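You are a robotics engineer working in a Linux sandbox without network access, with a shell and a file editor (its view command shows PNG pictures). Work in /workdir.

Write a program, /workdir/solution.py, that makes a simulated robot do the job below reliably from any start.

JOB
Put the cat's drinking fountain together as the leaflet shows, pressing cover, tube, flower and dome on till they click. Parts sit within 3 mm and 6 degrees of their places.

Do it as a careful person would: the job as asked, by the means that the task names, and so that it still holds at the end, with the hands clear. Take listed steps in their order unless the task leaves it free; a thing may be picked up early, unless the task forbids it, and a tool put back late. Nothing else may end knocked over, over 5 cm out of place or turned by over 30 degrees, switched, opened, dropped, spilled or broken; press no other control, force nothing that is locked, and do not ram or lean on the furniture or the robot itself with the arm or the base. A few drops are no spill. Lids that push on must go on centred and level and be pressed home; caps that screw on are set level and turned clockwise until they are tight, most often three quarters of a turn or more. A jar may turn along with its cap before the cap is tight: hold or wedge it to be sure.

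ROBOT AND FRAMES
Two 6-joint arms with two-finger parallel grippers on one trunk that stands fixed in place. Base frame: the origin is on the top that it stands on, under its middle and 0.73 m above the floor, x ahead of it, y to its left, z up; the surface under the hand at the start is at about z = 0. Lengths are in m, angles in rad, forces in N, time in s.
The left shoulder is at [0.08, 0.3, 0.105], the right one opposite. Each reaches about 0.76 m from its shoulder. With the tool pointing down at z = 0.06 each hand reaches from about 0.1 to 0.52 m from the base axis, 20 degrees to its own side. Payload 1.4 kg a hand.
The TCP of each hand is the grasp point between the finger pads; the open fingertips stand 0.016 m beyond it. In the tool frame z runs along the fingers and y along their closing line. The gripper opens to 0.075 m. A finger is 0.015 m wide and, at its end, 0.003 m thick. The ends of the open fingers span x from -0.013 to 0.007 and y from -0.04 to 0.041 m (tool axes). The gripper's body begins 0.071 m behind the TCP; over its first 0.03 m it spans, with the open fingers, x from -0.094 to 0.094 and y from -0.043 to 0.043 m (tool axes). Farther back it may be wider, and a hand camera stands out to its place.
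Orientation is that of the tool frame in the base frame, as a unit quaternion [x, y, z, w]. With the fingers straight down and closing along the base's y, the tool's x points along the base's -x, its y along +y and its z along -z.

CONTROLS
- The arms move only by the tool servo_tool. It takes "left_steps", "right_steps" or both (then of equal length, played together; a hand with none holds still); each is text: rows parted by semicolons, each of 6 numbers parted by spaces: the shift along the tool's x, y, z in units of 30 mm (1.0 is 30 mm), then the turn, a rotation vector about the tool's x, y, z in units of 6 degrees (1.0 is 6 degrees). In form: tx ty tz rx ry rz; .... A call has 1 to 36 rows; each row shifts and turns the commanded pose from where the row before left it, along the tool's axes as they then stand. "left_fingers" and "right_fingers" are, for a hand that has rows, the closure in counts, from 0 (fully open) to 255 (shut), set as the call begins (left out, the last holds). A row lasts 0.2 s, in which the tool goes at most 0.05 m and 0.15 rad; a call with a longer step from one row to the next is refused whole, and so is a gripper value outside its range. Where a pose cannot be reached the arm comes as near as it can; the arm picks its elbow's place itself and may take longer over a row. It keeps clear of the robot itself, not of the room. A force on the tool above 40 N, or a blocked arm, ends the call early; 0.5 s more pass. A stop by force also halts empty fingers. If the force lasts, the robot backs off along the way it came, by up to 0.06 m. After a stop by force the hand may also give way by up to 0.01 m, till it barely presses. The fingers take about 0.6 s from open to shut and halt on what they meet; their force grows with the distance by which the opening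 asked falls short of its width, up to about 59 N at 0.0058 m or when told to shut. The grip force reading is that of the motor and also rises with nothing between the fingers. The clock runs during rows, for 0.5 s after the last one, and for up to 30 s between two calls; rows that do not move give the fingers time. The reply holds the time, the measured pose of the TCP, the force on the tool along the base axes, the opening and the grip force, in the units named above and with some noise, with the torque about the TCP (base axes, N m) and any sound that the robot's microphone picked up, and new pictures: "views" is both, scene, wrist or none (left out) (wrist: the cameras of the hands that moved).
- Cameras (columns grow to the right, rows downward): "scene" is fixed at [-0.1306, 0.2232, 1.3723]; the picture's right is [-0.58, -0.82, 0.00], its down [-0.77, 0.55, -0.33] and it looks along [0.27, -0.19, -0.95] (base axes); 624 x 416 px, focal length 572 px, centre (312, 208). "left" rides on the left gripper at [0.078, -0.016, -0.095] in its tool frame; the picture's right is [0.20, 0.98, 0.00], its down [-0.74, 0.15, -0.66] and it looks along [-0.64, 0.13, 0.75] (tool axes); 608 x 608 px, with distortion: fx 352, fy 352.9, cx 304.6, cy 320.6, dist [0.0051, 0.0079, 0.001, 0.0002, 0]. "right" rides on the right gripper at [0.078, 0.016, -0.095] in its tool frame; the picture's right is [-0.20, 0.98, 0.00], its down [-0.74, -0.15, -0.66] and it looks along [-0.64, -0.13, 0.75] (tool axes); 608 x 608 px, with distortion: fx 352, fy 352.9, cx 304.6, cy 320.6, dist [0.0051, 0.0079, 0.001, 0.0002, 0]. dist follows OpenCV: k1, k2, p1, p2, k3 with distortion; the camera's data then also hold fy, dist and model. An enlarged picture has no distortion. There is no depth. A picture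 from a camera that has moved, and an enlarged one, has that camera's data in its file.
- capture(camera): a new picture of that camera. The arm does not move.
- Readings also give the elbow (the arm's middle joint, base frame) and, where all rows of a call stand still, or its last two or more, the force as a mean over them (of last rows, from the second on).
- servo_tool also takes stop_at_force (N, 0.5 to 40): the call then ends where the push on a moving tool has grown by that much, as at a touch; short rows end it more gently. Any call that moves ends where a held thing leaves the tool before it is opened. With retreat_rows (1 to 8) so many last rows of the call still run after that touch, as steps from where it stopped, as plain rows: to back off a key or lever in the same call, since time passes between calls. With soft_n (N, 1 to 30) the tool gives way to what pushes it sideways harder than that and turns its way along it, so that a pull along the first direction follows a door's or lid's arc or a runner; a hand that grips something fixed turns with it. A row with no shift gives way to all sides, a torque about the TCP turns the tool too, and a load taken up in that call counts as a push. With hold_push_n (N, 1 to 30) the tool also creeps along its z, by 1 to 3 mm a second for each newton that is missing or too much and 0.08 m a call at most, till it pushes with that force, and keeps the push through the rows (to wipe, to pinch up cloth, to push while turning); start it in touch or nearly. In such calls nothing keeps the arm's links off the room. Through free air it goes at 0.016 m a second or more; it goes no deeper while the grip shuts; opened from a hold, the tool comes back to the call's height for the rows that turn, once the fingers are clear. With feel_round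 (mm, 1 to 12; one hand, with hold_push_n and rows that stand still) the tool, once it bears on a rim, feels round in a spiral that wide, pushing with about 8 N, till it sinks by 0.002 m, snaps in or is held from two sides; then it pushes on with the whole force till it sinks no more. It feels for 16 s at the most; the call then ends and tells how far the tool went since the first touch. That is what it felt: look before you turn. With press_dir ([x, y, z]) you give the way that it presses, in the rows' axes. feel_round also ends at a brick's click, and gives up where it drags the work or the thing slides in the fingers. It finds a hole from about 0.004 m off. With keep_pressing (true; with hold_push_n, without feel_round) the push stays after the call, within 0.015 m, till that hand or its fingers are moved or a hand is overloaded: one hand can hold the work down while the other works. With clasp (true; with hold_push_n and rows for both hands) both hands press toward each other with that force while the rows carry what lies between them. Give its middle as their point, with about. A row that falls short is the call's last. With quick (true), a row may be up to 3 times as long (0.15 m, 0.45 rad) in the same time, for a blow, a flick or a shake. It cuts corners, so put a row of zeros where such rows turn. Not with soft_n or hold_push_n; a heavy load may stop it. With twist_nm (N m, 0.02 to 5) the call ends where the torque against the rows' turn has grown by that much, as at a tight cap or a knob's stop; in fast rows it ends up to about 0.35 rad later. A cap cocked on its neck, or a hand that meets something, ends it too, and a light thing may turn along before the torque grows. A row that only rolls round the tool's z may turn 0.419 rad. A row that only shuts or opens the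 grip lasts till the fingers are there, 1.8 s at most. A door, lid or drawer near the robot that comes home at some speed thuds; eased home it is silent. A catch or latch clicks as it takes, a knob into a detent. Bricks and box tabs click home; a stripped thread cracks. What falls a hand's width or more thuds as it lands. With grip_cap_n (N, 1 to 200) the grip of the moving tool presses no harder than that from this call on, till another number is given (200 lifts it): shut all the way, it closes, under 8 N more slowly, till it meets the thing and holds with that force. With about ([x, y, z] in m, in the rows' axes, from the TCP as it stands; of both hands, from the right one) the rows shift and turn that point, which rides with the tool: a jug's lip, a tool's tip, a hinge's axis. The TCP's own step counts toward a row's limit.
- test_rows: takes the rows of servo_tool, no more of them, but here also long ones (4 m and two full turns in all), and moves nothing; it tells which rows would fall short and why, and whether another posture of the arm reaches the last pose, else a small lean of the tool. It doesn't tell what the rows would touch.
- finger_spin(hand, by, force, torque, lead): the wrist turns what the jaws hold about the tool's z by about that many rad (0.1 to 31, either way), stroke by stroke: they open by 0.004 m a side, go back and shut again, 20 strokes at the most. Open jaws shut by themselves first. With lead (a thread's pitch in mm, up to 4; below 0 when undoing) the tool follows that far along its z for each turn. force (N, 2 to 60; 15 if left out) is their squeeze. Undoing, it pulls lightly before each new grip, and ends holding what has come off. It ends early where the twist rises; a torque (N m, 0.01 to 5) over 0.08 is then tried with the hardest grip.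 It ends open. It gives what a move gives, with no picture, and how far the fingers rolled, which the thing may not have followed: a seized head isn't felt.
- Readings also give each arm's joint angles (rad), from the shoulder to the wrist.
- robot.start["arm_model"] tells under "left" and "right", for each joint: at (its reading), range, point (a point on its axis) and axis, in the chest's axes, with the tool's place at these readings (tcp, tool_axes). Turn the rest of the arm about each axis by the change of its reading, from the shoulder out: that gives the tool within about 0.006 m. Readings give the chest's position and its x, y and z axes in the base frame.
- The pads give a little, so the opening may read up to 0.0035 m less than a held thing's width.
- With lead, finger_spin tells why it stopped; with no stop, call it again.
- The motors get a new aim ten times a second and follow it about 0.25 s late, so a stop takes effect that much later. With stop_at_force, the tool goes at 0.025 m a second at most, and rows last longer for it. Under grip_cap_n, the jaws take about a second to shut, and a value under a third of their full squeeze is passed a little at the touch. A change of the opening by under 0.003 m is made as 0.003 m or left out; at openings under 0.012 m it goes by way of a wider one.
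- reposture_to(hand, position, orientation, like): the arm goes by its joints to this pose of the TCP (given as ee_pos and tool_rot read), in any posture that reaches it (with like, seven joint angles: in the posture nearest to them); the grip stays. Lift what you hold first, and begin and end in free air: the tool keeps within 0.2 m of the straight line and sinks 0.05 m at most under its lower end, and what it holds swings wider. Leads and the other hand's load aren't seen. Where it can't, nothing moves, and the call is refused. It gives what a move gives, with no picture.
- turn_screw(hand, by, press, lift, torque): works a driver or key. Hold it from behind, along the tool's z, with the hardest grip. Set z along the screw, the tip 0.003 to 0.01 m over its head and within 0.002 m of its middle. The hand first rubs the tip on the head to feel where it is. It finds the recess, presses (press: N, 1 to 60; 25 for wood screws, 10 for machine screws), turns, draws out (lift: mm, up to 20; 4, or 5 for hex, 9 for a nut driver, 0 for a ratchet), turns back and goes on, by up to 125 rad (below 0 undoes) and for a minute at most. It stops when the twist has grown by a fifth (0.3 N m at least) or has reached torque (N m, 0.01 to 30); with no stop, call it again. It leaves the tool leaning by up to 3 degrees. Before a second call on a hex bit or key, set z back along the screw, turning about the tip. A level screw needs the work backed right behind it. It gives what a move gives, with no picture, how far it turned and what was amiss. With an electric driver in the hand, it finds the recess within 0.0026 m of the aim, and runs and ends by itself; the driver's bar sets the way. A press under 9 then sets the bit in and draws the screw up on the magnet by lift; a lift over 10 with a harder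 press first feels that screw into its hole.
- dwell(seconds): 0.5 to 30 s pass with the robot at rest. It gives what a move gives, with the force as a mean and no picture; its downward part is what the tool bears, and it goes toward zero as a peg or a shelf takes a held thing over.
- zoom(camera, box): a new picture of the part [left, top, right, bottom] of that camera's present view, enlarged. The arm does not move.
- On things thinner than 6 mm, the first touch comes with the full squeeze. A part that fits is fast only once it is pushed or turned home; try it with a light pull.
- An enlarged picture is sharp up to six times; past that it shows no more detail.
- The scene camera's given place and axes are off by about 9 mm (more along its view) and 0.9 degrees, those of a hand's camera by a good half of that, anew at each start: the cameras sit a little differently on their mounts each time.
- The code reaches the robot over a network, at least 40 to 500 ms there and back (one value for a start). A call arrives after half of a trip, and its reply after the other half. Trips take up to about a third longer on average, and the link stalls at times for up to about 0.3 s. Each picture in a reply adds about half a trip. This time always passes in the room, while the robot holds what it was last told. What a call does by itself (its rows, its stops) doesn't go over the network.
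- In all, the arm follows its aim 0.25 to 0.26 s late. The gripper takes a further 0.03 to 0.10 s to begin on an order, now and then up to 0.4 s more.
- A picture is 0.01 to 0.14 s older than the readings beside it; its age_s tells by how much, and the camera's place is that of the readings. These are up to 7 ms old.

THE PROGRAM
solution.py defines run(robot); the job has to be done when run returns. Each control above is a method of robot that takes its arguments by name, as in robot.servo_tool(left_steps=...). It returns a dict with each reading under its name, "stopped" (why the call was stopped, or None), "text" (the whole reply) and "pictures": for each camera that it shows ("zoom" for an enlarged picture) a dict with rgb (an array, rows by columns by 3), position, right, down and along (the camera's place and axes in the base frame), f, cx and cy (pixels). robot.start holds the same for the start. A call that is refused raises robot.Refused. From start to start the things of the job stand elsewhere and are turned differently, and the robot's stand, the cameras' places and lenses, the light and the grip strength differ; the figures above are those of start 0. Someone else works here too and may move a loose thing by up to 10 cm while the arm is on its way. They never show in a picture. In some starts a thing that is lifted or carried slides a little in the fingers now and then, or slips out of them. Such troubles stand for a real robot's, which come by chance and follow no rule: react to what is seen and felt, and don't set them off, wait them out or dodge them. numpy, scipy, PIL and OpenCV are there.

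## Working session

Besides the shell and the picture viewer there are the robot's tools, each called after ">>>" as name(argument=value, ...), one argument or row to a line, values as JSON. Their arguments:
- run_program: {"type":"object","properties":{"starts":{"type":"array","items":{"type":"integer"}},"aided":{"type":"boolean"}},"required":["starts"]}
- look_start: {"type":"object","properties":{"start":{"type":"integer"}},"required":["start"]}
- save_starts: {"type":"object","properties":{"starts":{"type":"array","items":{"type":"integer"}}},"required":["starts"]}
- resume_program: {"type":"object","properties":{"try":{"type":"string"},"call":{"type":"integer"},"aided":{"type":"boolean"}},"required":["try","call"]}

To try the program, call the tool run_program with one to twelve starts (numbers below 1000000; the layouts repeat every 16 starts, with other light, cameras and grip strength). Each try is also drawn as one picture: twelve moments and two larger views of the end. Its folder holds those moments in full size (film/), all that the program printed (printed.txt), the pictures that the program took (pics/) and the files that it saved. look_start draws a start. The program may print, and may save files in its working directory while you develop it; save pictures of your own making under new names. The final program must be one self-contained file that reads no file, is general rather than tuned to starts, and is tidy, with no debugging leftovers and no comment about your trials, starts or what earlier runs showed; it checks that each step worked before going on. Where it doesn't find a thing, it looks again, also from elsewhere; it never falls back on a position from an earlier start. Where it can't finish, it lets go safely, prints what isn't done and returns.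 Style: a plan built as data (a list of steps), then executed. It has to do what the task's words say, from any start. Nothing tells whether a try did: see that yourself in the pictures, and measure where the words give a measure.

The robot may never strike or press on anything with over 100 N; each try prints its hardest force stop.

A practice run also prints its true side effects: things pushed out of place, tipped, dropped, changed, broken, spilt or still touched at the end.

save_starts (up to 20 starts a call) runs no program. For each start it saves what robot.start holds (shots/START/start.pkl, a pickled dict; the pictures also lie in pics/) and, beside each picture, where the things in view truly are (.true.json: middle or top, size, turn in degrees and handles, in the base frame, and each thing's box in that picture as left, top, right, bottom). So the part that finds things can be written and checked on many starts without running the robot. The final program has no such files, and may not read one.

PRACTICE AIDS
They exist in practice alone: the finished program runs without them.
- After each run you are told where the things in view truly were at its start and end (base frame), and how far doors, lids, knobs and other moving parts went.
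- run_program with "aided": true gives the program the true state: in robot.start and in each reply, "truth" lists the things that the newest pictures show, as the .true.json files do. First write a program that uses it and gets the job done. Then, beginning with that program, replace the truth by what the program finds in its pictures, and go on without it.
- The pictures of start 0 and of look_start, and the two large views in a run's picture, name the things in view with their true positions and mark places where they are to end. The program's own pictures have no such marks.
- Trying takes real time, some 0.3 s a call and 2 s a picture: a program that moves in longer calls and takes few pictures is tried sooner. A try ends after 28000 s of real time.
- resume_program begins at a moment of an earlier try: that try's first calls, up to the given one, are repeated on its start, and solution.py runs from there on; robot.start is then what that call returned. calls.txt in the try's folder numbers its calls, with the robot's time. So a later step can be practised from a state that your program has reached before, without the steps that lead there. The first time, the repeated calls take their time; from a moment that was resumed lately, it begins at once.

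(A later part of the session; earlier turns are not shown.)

```bash
cd /workdir; cat src/55_scout.py src/60_handle.py; cat dev/rec.py dev/lg.py dev/calls.py dev/show.py
```

```text
# ---------------------------------------------------------------- looking round

# Tool poses as (heading toward the other arm, radius, height, outward pitch, roll).
LOOKOUTS = [(-4, .36, .135, 4, 0), (40, .42, .18, 20, 0), (48, .31, .165, 6, 0), (60, .27, .16, 0, 80),
            (-10, .31, .18, 10, 110), (-20, .19, .16, 0, -45), (10, .23, .16, 0, -80),
            (40, .19, .16, 0, -80), (90, .23, .18, 10, -80), (60, .27, .18, 10, -80),
            (20, .42, .18, 20, -110)]
PARKED = (-5, .26, .16, 0, 0)


class Scout:
    """Moves the two arms through free air and looks at things."""

    def __init__(self, robot):
        self.room = Room()
        self.arms = left, right = Arm(robot, "left"), Arm(robot, "right")
        left.other, right.other = right, left

    def travel(self, arm, goal, onward=(), make_way=True):
        """Takes the arm to a posture, round whatever is in the way, provided that it could go on
        from there to the onward tool poses. The other arm may make way."""
        try:
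            route = Space(self.room, arm).route(goal)
            legs = list(zip(route, route[1:]))
            arm.test([*(posture for leg in legs for posture in sweep(*leg, 0.05)),
                      *(arm.true.solve(tool, goal)[0][0] for tool in onward)])
        except NoWay:
            if not make_way or arm.other.held or self.parked(arm.other):
                raise
            self.park(arm.other)
            return self.travel(arm, goal, onward, make_way=False)
        arm.follow([posture for leg in legs for posture in (*sweep(*leg, 0.028), leg[1], leg[1])][:-1])

    def parked(self, arm):
        return np.abs(arm.posture - arm.posture_at(*PARKED)).max() < 0.1

    def park(self, arm):
        if not self.parked(arm):
            self.travel(arm, arm.posture_at(*PARKED), make_way=False)

    def tour(self):
        """Pictures of the whole table, from the hands that are free."""
        views = []
        for arm in self.arms:
            for lookout in (*LOOKOUTS, PARKED) * (not arm.held):
                with suppress(NoWay):
                    self.travel(arm, arm.posture_at(*lookout))
                    views.append(arm.look())
        return views

    def recalibrate(self, views, sightings):
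        calibrate(self.arms, [sighting for sighting in sightings if len(sighting[2]) > 1])
        for view in views:
            view.arm.place_view(view)

    def survey(self):
        """Finds all things, and from their pictures the errors of the arms."""
        for arm in self.arms:
            arm.measure_mount()
        self.understand(self.tour())

    def understand(self, views):
        room, basin, best = self.room, self.room.basin, None
        top = TopView(views, BOARD_TOP + basin.shape.height)
        for _, (guess,) in top.candidates("basin", top.covered(room.cloud(), True), 3):
            basin.pose = shifted(guess, Z * BOARD_TOP)
            sighting = room.sightings(basin, views, doubt_of([14 * MM, 14 * MM, 8 * MM], 2.5 * DEG))
            best = sighting if best is None or len(sighting[2]) > len(best[2]) else best
            if len(best[2]) > 5:
                break
        self.recalibrate(views, [best])
        room.find(basin, TopView(views, BOARD_TOP + basin.shape.height), views)
        room.find(room.board, TopView(views, BOARD_TOP), views)
        top = TopView(views, 0.025)
        for thing in room.things.values():
            if thing.shape.radius > 0.05 and thing is not basin:
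                room.find(thing, top, views)
        level = [thing for thing in (room.board, *room.standing())
                 if thing.pose is not None and angle(thing.pose[:3, 2], Z) < 2 * DEG]
        self.recalibrate(views, [room.sightings(thing, views, doubt_of(4 * MM, 0.8 * DEG, spin_doubt(thing.shape) / 8))
                                 for thing in level])
        for thing in room.board, *room.standing():
            thing.pose = room.examine(thing, thing.pose, views, 3 * MM, 0.5 * DEG).pose
        for thing, height in (room.board, 0), (basin, BOARD_TOP):
            thing.pose = frame([*thing.pose[:2, 3], height], swing(thing.pose[:3, 2], Z) @ thing.pose[:3, :3])
        top = TopView(views, 0.025)
        for thing in room.things.values():
            if thing.pose is None:
                room.find(thing, top, views)

    def vantage(self, arm, targets, elevation=55, apart=(), distance=0.19):
        """Takes the arm's camera where it has a good view of the targets (shape, pose): from
        about that elevation, and across the lines of sight from the eyes in apart."""
        middle = np.mean([carry(pose, Z * shape.height / 2) for shape, pose in targets], 0)
        cameras = arm.true.pose(arm.lookouts) @ arm.mount
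        outward = cameras[:, :3, 3] - middle
        lines = unit(outward)
        merits = -(((np.linalg.norm(outward, axis=1) - distance) / 0.08) ** 2
                   + (np.arccos(-np.sum(lines * cameras[:, :3, 2], 1)) / (24 * DEG)) ** 4
                   + ((np.arcsin(lines[:, 2]) / DEG - elevation) / 16) ** 2
                   + sum(2.5 * (lines @ unit(eye - middle)) ** 2 for eye in apart)
                   + 1.5 * np.linalg.norm((arm.lookouts - arm.posture) * JOINT_SWEEP, axis=1))
        space, solids, options = Space(self.room, arm), self.room.solids() + list(targets), []
        solids = [(shape, pose) for shape, pose in solids if np.linalg.norm(pose[:3, 3] - middle) < 0.15]
        for k in np.argsort(-merits)[:400]:
            if space.for_posture(arm.lookouts[k]) > 0.02:
                camera = arm.camera(arm.true.pose(arm.lookouts[k]))
                options.append((merits[k] + 6 * min(camera.share_seen(*target, solids) for target in targets), k))
            if len(options) == 40:
                break
        for _, k in sorted(options, reverse=True)[:4]:
            try:
                return self.travel(arm, arm.lookouts[k])
            except NoWay:
                continue
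        raise NoWay(f"the {arm.name} camera finds no place to look from")

    def nearest_arm(self, place):
        free = [arm for arm in self.arms if not arm.held]
        return min(free, key=lambda arm: np.linalg.norm(arm.told.points[0] - place))

    def inspect(self, thing):
        """Measures a loose thing from close by, from two sides; tells whether it was there."""
        room, shape, arm, views = self.room, thing.shape, self.nearest_arm(thing.middle), []
        for _ in range(2):
            self.vantage(arm, [(shape, thing.pose)], 50, [view.eye for view in views], 0.17 + shape.radius)
            views.append(arm.look(surround(shape, thing.pose, 12 * MM)))
        fit = room.examine(thing, thing.pose, views, 3 * MM, min(6 * DEG, 2 * MM / shape.radius))
        if fit is None or fit.support < 0.5:
            NOTE("doubtful", thing, fit, [])
            guesses = [shifted(pose, thing.middle * [1, 1, 0]) for pose in footprints(thing.kind)[1]]
            fit = room.best_way(thing, guesses, views)
        NOTE("inspect", thing, fit, views[-1:])
        if fit is None or fit.support < 0.42:
            thing.pose = None
            return False
        thing.pose = fit.pose
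        return True

    def look_about(self, place):
        """Pictures of the surroundings of a place, from three sides."""
        arm, views = self.nearest_arm(place), []
        for _ in range(3):
            with suppress(NoWay):
                self.vantage(arm, [(SHAPES["plate"], frame(place * [1, 1, 0]))], 70,
                             [view.eye for view in views[::2]], 0.3)
                views += [arm.look(), arm.look(surround(SHAPES["plate"], frame(place * [1, 1, 0]), 0.035))]
        return views

    def seek(self, thing):
        """Makes sure of where a loose thing is, looking farther and farther afield if need be."""
        if thing.pose is not None:
            thing.last_seen = thing.middle
            if self.inspect(thing):
                return
        for near in [True] * (thing.last_seen is not None) + [False]:
            views = self.look_about(thing.last_seen) if near else self.tour()
            for fit in self.room.suspects(thing, TopView(views, 0.02), views)[:3]:
                thing.pose = fit.pose
                NOTE("suspect", thing, fit, [])
                if self.inspect(thing):
                    return
        raise Mishap(f"the {thing.kind} is nowhere to be seen")


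def surround(shape, pose, margin):
    """Points that mark out a thing with some room round it."""
    return (carry(pose, shape.corners)[:, None] + margin * np.vstack([np.eye(3), -np.eye(3)])).reshape(-1, 3)


def NOTE(*a):
    pass


# ---------------------------------------------------------------- picking up and handing over

PAD = np.array([1, 0, 12]) * MM         # the point between the fingertips that takes hold
BACK = frame(-0.04 * Z)                 # from a grasp to where the hand waits before it
PITCH_CHANGES = (0, 3, -3, 6, -6, 10, -10, 15, -15, 22, -22, *range(30, 340, 15))


@dataclass(frozen=True)
class Hold:
    """A way to take a thing: across a width (mm) at a height on its axis (mm), best with the tool
    tipped by the pitch (degrees) from straight down that axis."""
    width: float
    height: float
    pitch: float
    squeeze: float = 25
    spins: tuple = tuple(range(0, 360, 15))
    offset: float = 0

    def opening(self, spare):
        return min((self.width + spare) * MM, FULL_GAP)

    @property
    def closing(self):
        """The gap to ask for and the limit of the squeeze; a soft thing is only just dented."""
        return (0, self.squeeze) if self.squeeze else (self.opening(-2), 200)


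@lru_cache(None)
def grips(kind, hold):
    """The poses in the tool's axes in which a thing can be so held, and the drawback of each."""
    shape, found, drawbacks = SHAPES[kind], [], []
    place, blocks = np.array([hold.offset, 0, hold.height]) * MM, hand_blocks(round(hold.width + 1))
    for change in PITCH_CHANGES:
        tipped = turn((180 - hold.pitch - change) * DEG * Y)
        for shallow in 0, 2:
            poses = [frame(PAD + shallow * MM * Z) @ inverse(frame(place, turn(spin * DEG * Z) @ tipped)) @ flip
                     for flip in shape.flips for spin in hold.spins]
            if least_distance(blocks, carry(poses[0], shape.skin), 0) > -0.5 * MM:
                found += poses
                drawbacks += [min(abs(change), 360 - change, 20) / 25 + 0.3 * shallow] * len(poses)
    return np.array(found), np.array(drawbacks)


def right_way_up(shape, grip):
    """The same grip, with the end of a two-ended thing that is nearer the hand as its top."""
    return min((grip @ flip for flip in shape.flips), key=lambda option: option[2, 2])


def footing(arm):
    """The pose, in the tool's axes, of the spot on which the load would be stood. If the load
    is held very steeply it is let go a little tipped, so that the hand stays off the board."""
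    axis, origin = arm.grip[:3, 2], arm.grip[:3, 3]
    righting = turn(unit(np.cross(axis, -Z)) * max(angle(axis, -Z) - 33 * DEG, 0))
    depth = np.min((carry(arm.grip, arm.held.shape.corners) - origin) @ righting @ axis)
    return frame(origin + depth * righting @ axis, righting @ arm.grip[:3, :3])


@dataclass
class Grasp:
    arm: Arm
    hold: Hold
    grip: np.ndarray
    opening: float
    posture: np.ndarray         # in which the arm waits before the thing
    merit: float


def ease(linkage, postures):
    """How far postures are from the joints' limits, from 0 (at one) to 1 (well away)."""
    room = np.minimum(postures - linkage.limits[:, 0], linkage.limits[:, 1] - postures)
    return np.clip(room / 0.25, 0, 1).min(-1)


def within_reach(arm, tools, *shifts):
    """For tool poses and each shift of them: the postures, and the least ease (0 if out of reach)."""
    if not len(tools):
        return np.zeros((0, 6)), np.zeros(0)
    postures, reached = arm.true.solve(tools)
    least = ease(arm.true, postures) * reached
    for shift in shifts:
        kept = np.flatnonzero(least)
        moved = tools[kept].copy()
        moved[:, :3, 3] += (np.zeros((len(tools), 3)) + shift)[kept]
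        if len(kept):
            others, reached = arm.true.solve(moved, postures[kept])
            least[kept] = np.minimum(least[kept], ease(arm.true, others) * reached)
    return postures, least


class Handler(Scout):
    """Takes things into the fingers, passes them on and stands them down."""

    def grasps(self, thing, pose, hold):
        """The ways in which either arm can take a thing at that pose, the best first."""
        options, drawbacks = grips(thing.kind, hold)
        tools = pose @ np.linalg.inv(options)
        kept = tools[:, 2, 2] < -0.55
        tools, options, drawbacks, found = tools[kept], options[kept], drawbacks[kept], []
        for arm in self.arms:
            ahead = tools[:, :3, 3] - (tools @ BACK)[:, :3, 3]
            hovers, eases = within_reach(arm, tools @ BACK, ahead, ahead + 0.025 * Z)
            merits = eases - drawbacks - 0.3 * (1 + tools[:, 2, 2]) - arm.bad_luck(hovers)
            space = Space(self.room, arm, [thing], alone=True)
            for k in [k for k in np.argsort(-merits) if eases[k]][:250]:
                for spare in 16, 8:
                    clear = space.for_hand(tools[k], hold.opening(spare))
                    if clear > 0.7 * MM:
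                        merit = merits[k] + min(clear / (6 * MM), 1) + spare / 32
                        found.append(Grasp(arm, hold, options[k], hold.opening(spare), hovers[k], merit))
                    if clear > 5 * MM or clear < -8 * MM:
                        break
        return sorted(found, key=lambda grasp: -grasp.merit)

    def take(self, thing, grasp):
        """Closes the fingers on a thing, after a last look at it from close by."""
        arm, shape, giver = grasp.arm, thing.shape, grasp.arm.other
        handed = giver.held is thing
        pose = giver.tool @ giver.grip if handed else thing.pose
        arm.failures.append(grasp.posture)
        arm.set_fingers(grasp.opening)
        tool = pose @ inverse(grasp.grip)
        self.travel(arm, grasp.posture, [tool @ frame(0.002 * Z), shifted(tool, 0.025 * Z * (not handed))])
        arm.settle(tool @ BACK, 3 * MM)
        view = arm.look(surround(shape, pose, 8 * MM))
        view.blockers = [body for body in view.blockers if body[0] is not shape]
        doubt = doubt_of(2.2 * MM, min(3 * DEG, 1 * MM / shape.radius), spin_doubt(shape) / 4,
                         pose[:3, :3], Z * shape.height / 2)
        fit = locate([view], shape, pose, doubt, self.room.solids(thing))
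        NOTE("take", thing, fit, [view], between(pose, fit.pose))
        if fit.support < 0.4:
            raise Mishap(f"the {thing.kind} is no longer where it was")
        tool = fit.pose @ inverse(grasp.grip)
        arm.settle(tool @ frame(-0.016 * Z))
        arm.reach(tool)
        NOTE("reached", between(arm.tool, tool))
        if np.linalg.norm(between(arm.tool, tool)[:3]) < 3 * MM:
< truncated lines 313-333 >
... 8 * MM))
        lever = tool[:3, :3] @ (PAD - arm.grip[:3, 3])
        for slack in 1, 2.5, 4:
            doubt = doubt_along(tool[:3, :3], np.array([2 * slack, 0.5, 2 * slack]) * MM,
                                np.array([1.5, 5 * slack, 1.5]) * DEG, lever)
            fit = locate([view], thing.shape, tool @ arm.grip, doubt)
            NOTE("grip", thing, fit, [view], between(arm.grip, inverse(tool) @ fit.pose))
            if fit.support > 0.48:
                arm.grip = inverse(tool) @ fit.pose
                return
        if not arm.hold.squeeze and fit.support < 0.3:
            raise arm.slipped()

    def meetings(self, giver, hold, suits):
        """Postures in which the giver can offer its load, each with the other hand's grasp."""
        taker, thing, random = giver.other, giver.held, np.random.default_rng(0)
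        blocks, skin = hand_blocks(round(hold.opening(12) / MM)), hand_skin(round(giver.gap / MM))
        options, drawbacks = grips(thing.kind, hold)
        clear = np.array([least_distance(blocks, carry(grip @ inverse(giver.grip), skin), 5 * MM)
                          if suits(taker, grip) else 0 for grip in options])
        options, drawbacks = options[clear > 1.5 * MM], (drawbacks - clear / (5 * MM))[clear > 1.5 * MM]
        if not len(options):
            return
        postures = random.uniform(*(giver.told.limits.T + [[0.15], [-0.15]]), (300000, 6))
        poses = giver.true.pose(postures) @ giver.grip
        kept = np.flatnonzero(np.all(np.abs(poses[:, :3, 3] - [0.27, 0, 0.21]) < [0.08, 0.1, 0.06], 1))
        offers, picks = random.choice(kept, 12000), random.integers(len(options), size=12000)
        tools = poses[offers] @ np.linalg.inv(options)[picks]
        kept = tools[:, :3, 2] @ unit(np.array([0.5, -taker.side, -0.8])) > 0.5
        postures, picks, tools = postures[offers[kept]], picks[kept], tools[kept]
        hovers, eases = within_reach(taker, tools @ BACK, (tools - tools @ BACK)[:, :3, 3])
        merits = (eases + ease(giver.true, postures) - drawbacks[picks] - taker.bad_luck(hovers)
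                  - 0.5 * (tools[:, 2, 2] + giver.true.pose(postures)[:, 2, 2]))
        spaces = [Space(self.room, arm, alone=True) for arm in (giver, taker)]
        for k in [k for k in np.argsort(-merits) if eases[k]][:150]:
            apart = np.linalg.norm(giver.bones(postures[k])[:, None] - taker.bones(hovers[k]), axis=2).min()
            clear = min(spaces[0].for_posture(postures[k]), spaces[1].for_posture(hovers[k]))
            if apart > 2 * ARM_RADIUS + 0.05 and clear > 0.02:
                yield postures[k], Grasp(taker, hold, options[picks[k]], hold.opening(12), hovers[k], merits[k])

    def hand_over(self, giver, hold, suits):
        """Passes the load to the other hand, in a grip that suits; tells whether there was a way."""
        for posture, grasp in islice(self.meetings(giver, hold, suits), 0, 40, 4):
            NOTE("meeting", posture.round(2).tolist(), grasp.posture.round(2).tolist(), grasp.merit)
            with suppress(NoWay):
                self.park(grasp.arm)
                self.travel(giver, posture)
                self.measure_grip(giver)
                self.take(giver.held, grasp)
                return True
        return False

    def free_spots(self, arm):
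        """Poses in which the arm can stand its load upright on the board, the handiest first."""
        shape, space = arm.held.shape, Space(self.room, arm, alone=True)
        places = np.mgrid[0.18:0.48:0.02, -0.34:0.35:0.02, BOARD_TOP:1].reshape(3, -1).T
        places = places[np.argsort(np.linalg.norm(places - [0.3, 0.17 * arm.side, 0], axis=1))]
        places = places[space.tree.query(places + Z * 0.01)[0] > min(shape.radius, 0.04) + 0.015]
        for place in places[:120]:
            poses = np.array([frame(place, turn(spin * DEG * Z)) for spin in range(0, 360, 20)])
            tools = poses @ inverse(footing(arm))
            postures, eases = within_reach(arm, frame(0.03 * Z) @ tools, -0.03 * Z)
            for k in np.argsort(0.2 * np.abs(postures[:, 5]) - eases)[:9]:
                corners = carry(poses[k], shape.corners)
                if (eases[k] > 0.3 and np.all(self.room.floor(corners) > 0)
                        and space.tree.query(corners)[0].min() > 0.015
                        and space.for_hand(tools[k], arm.hold.opening(10)) > 0.7 * MM
                        and space.for_posture(postures[k]) > 0.012):
                    yield poses[k], postures[k]
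                    if shape.fold in (0, 6):
                        break

    def stand_down(self, arm, pose, posture):
        """Stands the load on a free spot."""
        self.travel(arm, posture, [pose @ inverse(footing(arm))])
        self.measure_grip(arm)
        tool = pose @ inverse(footing(arm))
        arm.settle(shifted(tool, 0.015 * Z), 2 * MM)
        arm.reach(shifted(tool, -0.5 * MM * Z))
        self.release(arm, pose)

    def release(self, arm, pose):
        """Lets go of the load, which stands at that pose, and lifts the hand clear."""
        arm.let_go().pose = pose
        arm.set_fingers(arm.hold.opening(8))
        arm.reach(shifted(arm.tool, 0.022 * Z), 6 * MM)
        arm.aim = arm.reading


import pickle as _pickle, time as _time, os as _os
np.set_printoptions(precision=1,suppress=True,linewidth=170)
_U=np.array([MM,MM,MM,DEG,DEG,DEG])
_NAMES={'fountain basin':'basin','cordless pump':'pump','impeller':'impeller','impeller cover':'cover','foam ring':'foam ring','riser tube':'tube','filter dish':'dish','carbon filter':'filter','drinking plate':'plate','flower spout':'flower','flower dome':'dome'}
import resource as _res, traceback as _tb
cv2.setNumThreads(1)
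class Rec:
    def __init__(s,robot):
        s.robot=robot; s.start=robot.start; s.Refused=robot.Refused; s.file=open('log.pks','wb'); s.truth={}; s.n=0; s.t=0; globals()['REC']=s; s.t0=_time.time(); s.put('start',{},robot.start)
    def put(s,name,kw,r):
        r=dict(r)
        if r.get('pictures'): r['pictures']={k:{**p,'rgb':cv2.imencode('.png',np.asarray(p['rgb'],np.uint8),[16,1])[1]} for k,p in r['pictures'].items()}
        _pickle.dump((s.n,name,kw,r),s.file); s.file.flush()
    def __getattr__(s,name):
        if name.startswith('__'): raise AttributeError(name)
        def call(**kw):
            r=getattr(s.robot,name)(**kw); s.n+=1; s.put(name,kw,r); s.t=r.get('time',s.t); s.last=r
            for t in r.get('truth') or []: s.truth[t['name'],t['centre'][1]>0 if t['name']=='carbon filter' else 0]=t
            if r.get('stopped') or r.get('heard'): NOTE('  !!',r.get('stopped'),r.get('heard'))
            return r
        return call
    def save(s): pass
import builtins as _bi
_OUT=[]
def print(*a,**k):
    if not _OUT: _OUT.append(open('notes.txt','w') if 'REC' in globals() else None)
    _bi.print(*a,**{**k,'file':_OUT[0],'flush':True})
def _draw(v,items,others=()):
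    a=np.clip(v.rgb*(150/max(40,np.percentile(v.rgb,85))),0,255).astype(np.uint8)
    for k,(sh,T) in enumerate(items):
        pts,tan=v.visible_edges(sh,T,[it for j,it in enumerate(items) if j!=k]+list(others))
        if not len(pts): continue
        o,d,_,_=edge_terms(v,pts,tan,T)
        for u,dd in zip(v.project(carry(T,pts)),d): cv2.circle(a,tuple((u*16).astype(int)),20,(0,255,0) if dd<1.2 else (255,0,0),-1,cv2.LINE_AA,4)
    return a
_N=[0]
def _shot(tag,v,items,others=()):
    _N[0]+=1; cv2.imwrite('d%03d_%s.jpg'%(_N[0],tag.replace(' ','_')),_draw(v,items,others)[...,::-1]); return _N[0]
def _true(thing,pose):
    ts=[t for t in REC.truth.values() if _NAMES.get(t['name'])==thing.kind]
    if not ts: return ''
    m=carry(pose,Z*thing.shape.height/2); t=min(ts,key=lambda t:np.linalg.norm(m-t['centre']))
    return 'err%s tilt %.1f/%d'%((m-t['centre'])/MM,angle(pose[:3,2],Z)/DEG,t['tilt'])
def NOTE(tag,*a):
    out=[]
    if len(a)>2 and isinstance(a[0],Thing):
        thing,fit,views=a[:3]; a=a[3:]; out+=[thing.kind]
        if fit: out+=['sup %.2f n%d'%(fit.support,fit.count),_true(thing,fit.pose),'pic',*[_shot(tag+'_'+thing.kind,v,[(thing.shape,fit.pose)]) for v in views]]
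    for x in a:
        if isinstance(x,np.ndarray) and x.shape==(6,): x=x/_U
        elif isinstance(x,np.ndarray) and x.shape==(3,): x=x/MM
        elif isinstance(x,float): x=round(x,4)
        out.append(x)
    print('#%d t%.0f'%(REC.n,REC.t),tag,*out,flush=True)
def checkpoint(w,name):
    st=dict(n=REC.n,truth=REC.truth,things={k:(t.pose,t.fitted) for k,t in w.room.things.items()},board=w.room.board.pose,start=REC.start,
        arms=[dict(true=vars(a.true),held=[k for k,t in w.room.things.items() if t is a.held],hold=a.hold and vars(a.hold),**{k:getattr(a,k) for k in ('mount_error','finger_mount','grip','aim','reading','posture','gap')}) for a in w.arms])
    _pickle.dump(st,open('cp_%s.pkl'%name.replace(' ','_'),'wb'))
    print('CHECKPOINT',name,'call',REC.n)
def restore(cls,robot,path):
    st=_pickle.load(open(path,'rb')); robot.start=st['start']; robot.n=st['n']; robot.truth=st['truth']; w=cls(robot); w.room.board.pose=st['board']
    for k,(p,f) in st['things'].items(): w.room[k].pose=p; w.room[k].fitted=f
    for a,d in zip(w.arms,st['arms']):
        d=dict(d); a.true=Linkage.__new__(Linkage); vars(a.true).update(d.pop('true')); h=d.pop('held'); a.held=w.room[h[0]] if h else None; h=d.pop('hold'); a.hold=next((x for st_ in PLAN for x in (st_.hold,*st_.spares) if vars(x)==h),None); vars(a).update(d)
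    return w
def SHOT(tag,v,items,others,s1,n1,s2,n2,*a): NOTE(tag,v.arm.name[0],'pic',_shot(tag,v,items,others),'%.2f/%d %.2f/%d'%(s1,n1,s2,n2),*a)
def state(a,tag=''): r=REC.last; NOTE('  state',tag,'aim-read',between(a.reading,a.aim),'F',np.array(r.get(a.name+'_mean force',r[a.name+'_contact_force'])).tolist(),'gap',a.gap,r['stopped'],[l for l in r['text'].split('\n') if not l.startswith(('left_','right_','chest','time')) and 'joints allow' not in l and l.strip()])
def tr(kind): print('   truth',[(t['centre'],t['tilt']) for t in REC.truth.values() if _NAMES.get(t['name'])==kind])
def resume(robot,path,n=None):
    now=robot.start; robot=Rec(robot); w=restore(Builder,robot,'/workdir/runs/'+path+'.pkl')
    if n:
        robot.n=n
        for a in w.arms: a.read(now); a.aim=a.reading
    return robot,w
def tryit(f,*a):
    for k in range(3):
        try: return f(*a)
        except Mishap as e: NOTE('MISHAP',str(e))
    raise Exception('gave up')
def snap(a,pts,tag='snap'): v=a.look(pts); print('pic',_shot(tag,v,[])); return v

def usage(): return 'real %.0f cpu %.0f rss %.0f'%(_time.time()-REC.t0,_time.process_time(),_res.getrusage(0).ru_maxrss/1e3)
def go(w,first,last=99):
    for step in PLAN[first:last]:
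        ok=w.build(step); NOTE('STEP',step.part,ok,usage()); tr(w.room[step.part].kind); checkpoint(w,step.part)
        if not ok: break
    w.finish(); _bi.print('ENDED',step.part,ok,usage())
def full(robot,last=99):
    robot=Rec(robot); w=Builder(robot)
    try:
        w.survey(); NOTE('STEP survey',usage())
        for t in w.room.things.values(): print('  ',t.kind,'missing' if t.pose is None else _true(t,t.pose))
        checkpoint(w,'survey'); go(w,0,last)
    except Exception: print(_tb.format_exc()); raise
from geo import *
import glob,sys,os
np.set_printoptions(precision=2,suppress=True,linewidth=170)
U=np.array([MM,MM,MM,DEG,DEG,DEG])
exec(open('/workdir/dev/rec.py').read())
class Dummy: pass
def load(run,cp=None):
    """worker, and list of (call, view maker, truth) for all pictures of a run"""
    d=glob.glob(f'/workdir/runs/{run}')[0]; log=pickle.load(open(d+'/log.pkl','rb'))
    cp=glob.glob(f'/workdir/runs/{cp}')[0] if cp else d+'/cp_survey.pkl'
    w=restore(Builder,Dummy(),cp); n0=pickle.load(open(cp,'rb'))['n'] if not cp.startswith(d) else 0
    for a in w.arms: a.held=None
    out={}; tr=dict(pickle.load(open(cp,'rb'))['truth']); last=None
    for i,(name,kw,r) in enumerate(log):
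        for t in r.get('truth') or []: tr[t['name'],t['centre'][1]>0 if t['name']=='carbon filter' else 0]=t
        if 'left_ee_pos' in r and name!='start': last=r
        if name in('zoom','capture') and last is not None:
            def mk(r=r,kw=kw,last=last):
                for a in w.arms: a.read(last)
                a=w.arms[kw['camera']=='right']; return a.view_of(list(r['pictures'].values())[0])
            out[i+n0]=(mk,dict(tr))
    return w,out
def tru(tr,kind): return [t for t in tr.values() if NAMES.get(t['name'])==kind][0]

def records(d):
    with open(d+'/log.pks','rb') as f:
        while True:
            try: yield pickle.load(f)
            except Exception: return
def unpack(p): return {**p,'rgb':cv2.imdecode(p['rgb'],1)}
def load2(run,cp='survey'):
    d=glob.glob(f'/workdir/runs/{run}')[0]; w=restore(Builder,Dummy(),(glob.glob(f'/workdir/runs/{cp}.pkl') or [d+f'/cp_{cp}.pkl'])[0])
    out={}; tr={}; last=None; R={}
    for n,name,kw,r in records(d):
        for t in r.get('truth') or []: tr[t['name'],t['centre'][1]>0 if t['name']=='carbon filter' else 0]=t
        if 'left_ee_pos' in r: last=r
        R[n]=(name,kw,r)
        if name in('zoom','capture'):
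            def mk(r=r,kw=kw,last=last):
                for a in w.arms: a.read(last)
                a=w.arms[kw['camera']=='right']; return a.view_of(unpack(list(r['pictures'].values())[0]))
            out[n]=(mk,dict(tr))
    return w,out,R
import sys,glob,pickle,numpy as np
np.set_printoptions(precision=2,suppress=True,linewidth=190)
d=glob.glob('/workdir/runs/'+sys.argv[1])[0]; lo,hi=int(sys.argv[2]),int(sys.argv[3]); kinds=sys.argv[4:]
f=open(d+'/log.pks','rb'); tr={}
while True:
    try: n,name,kw,r=pickle.load(f)
    except Exception: break
    for t in r.get('truth') or []: tr[t['name']]=t
    if n>hi: break
    if n<lo: continue
    h='left' if 'left_steps' in kw else 'right'
    txt=[l[:230] for l in r['text'].split('\n') if not l.startswith(('left_','right_','chest','time')) and l.strip() and 'joints allow' not in l]
    if name=='servo_tool':
        print(n,h[0],len(kw[h+'_steps'].split(';')),kw.get(h+'_fingers',''),(np.array(r[h+'_ee_pos'])*1000).round(0),np.array(r[h+'_contact_force']).round(0),np.array(r[h+'_joint angles'])[[0,1,3,4,5,6]],r[h+'_finger_gap'],*txt)
    elif name=='test_rows': print(n,'test',h[0],*[t[:150] for t in txt if 'every row' not in t])
    else: print(n,name,kw['camera'][0],*[(t['centre'],t['tilt']) for t in r.get('truth') or [] if any(k in t['name'] for k in kinds)])
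import sys,glob
from mont import *
run=sys.argv[1]; d=glob.glob(f'/workdir/runs/{run}')[0]; size=int(sys.argv[2]); fs=[]
for a in sys.argv[3:]:
    if '-' in a and a[0].isdigit(): lo,hi=map(int,a.split('-')); fs+=[f for k in range(lo,hi+1) for f in glob.glob(f'{d}/d{k:03d}_*')]
    elif a.isdigit(): fs+=glob.glob(f'{d}/d{int(a):03d}_*')
    else: fs+=sorted(glob.glob(f'{d}/{a}'))
mont([np.array(Image.open(f).convert('RGB')) for f in fs],'/workdir/pics/a.png',cols=min(len(fs),max(1,1600//size)),size=size,tags=[f.split('/')[-1][:-4] for f in fs])
```

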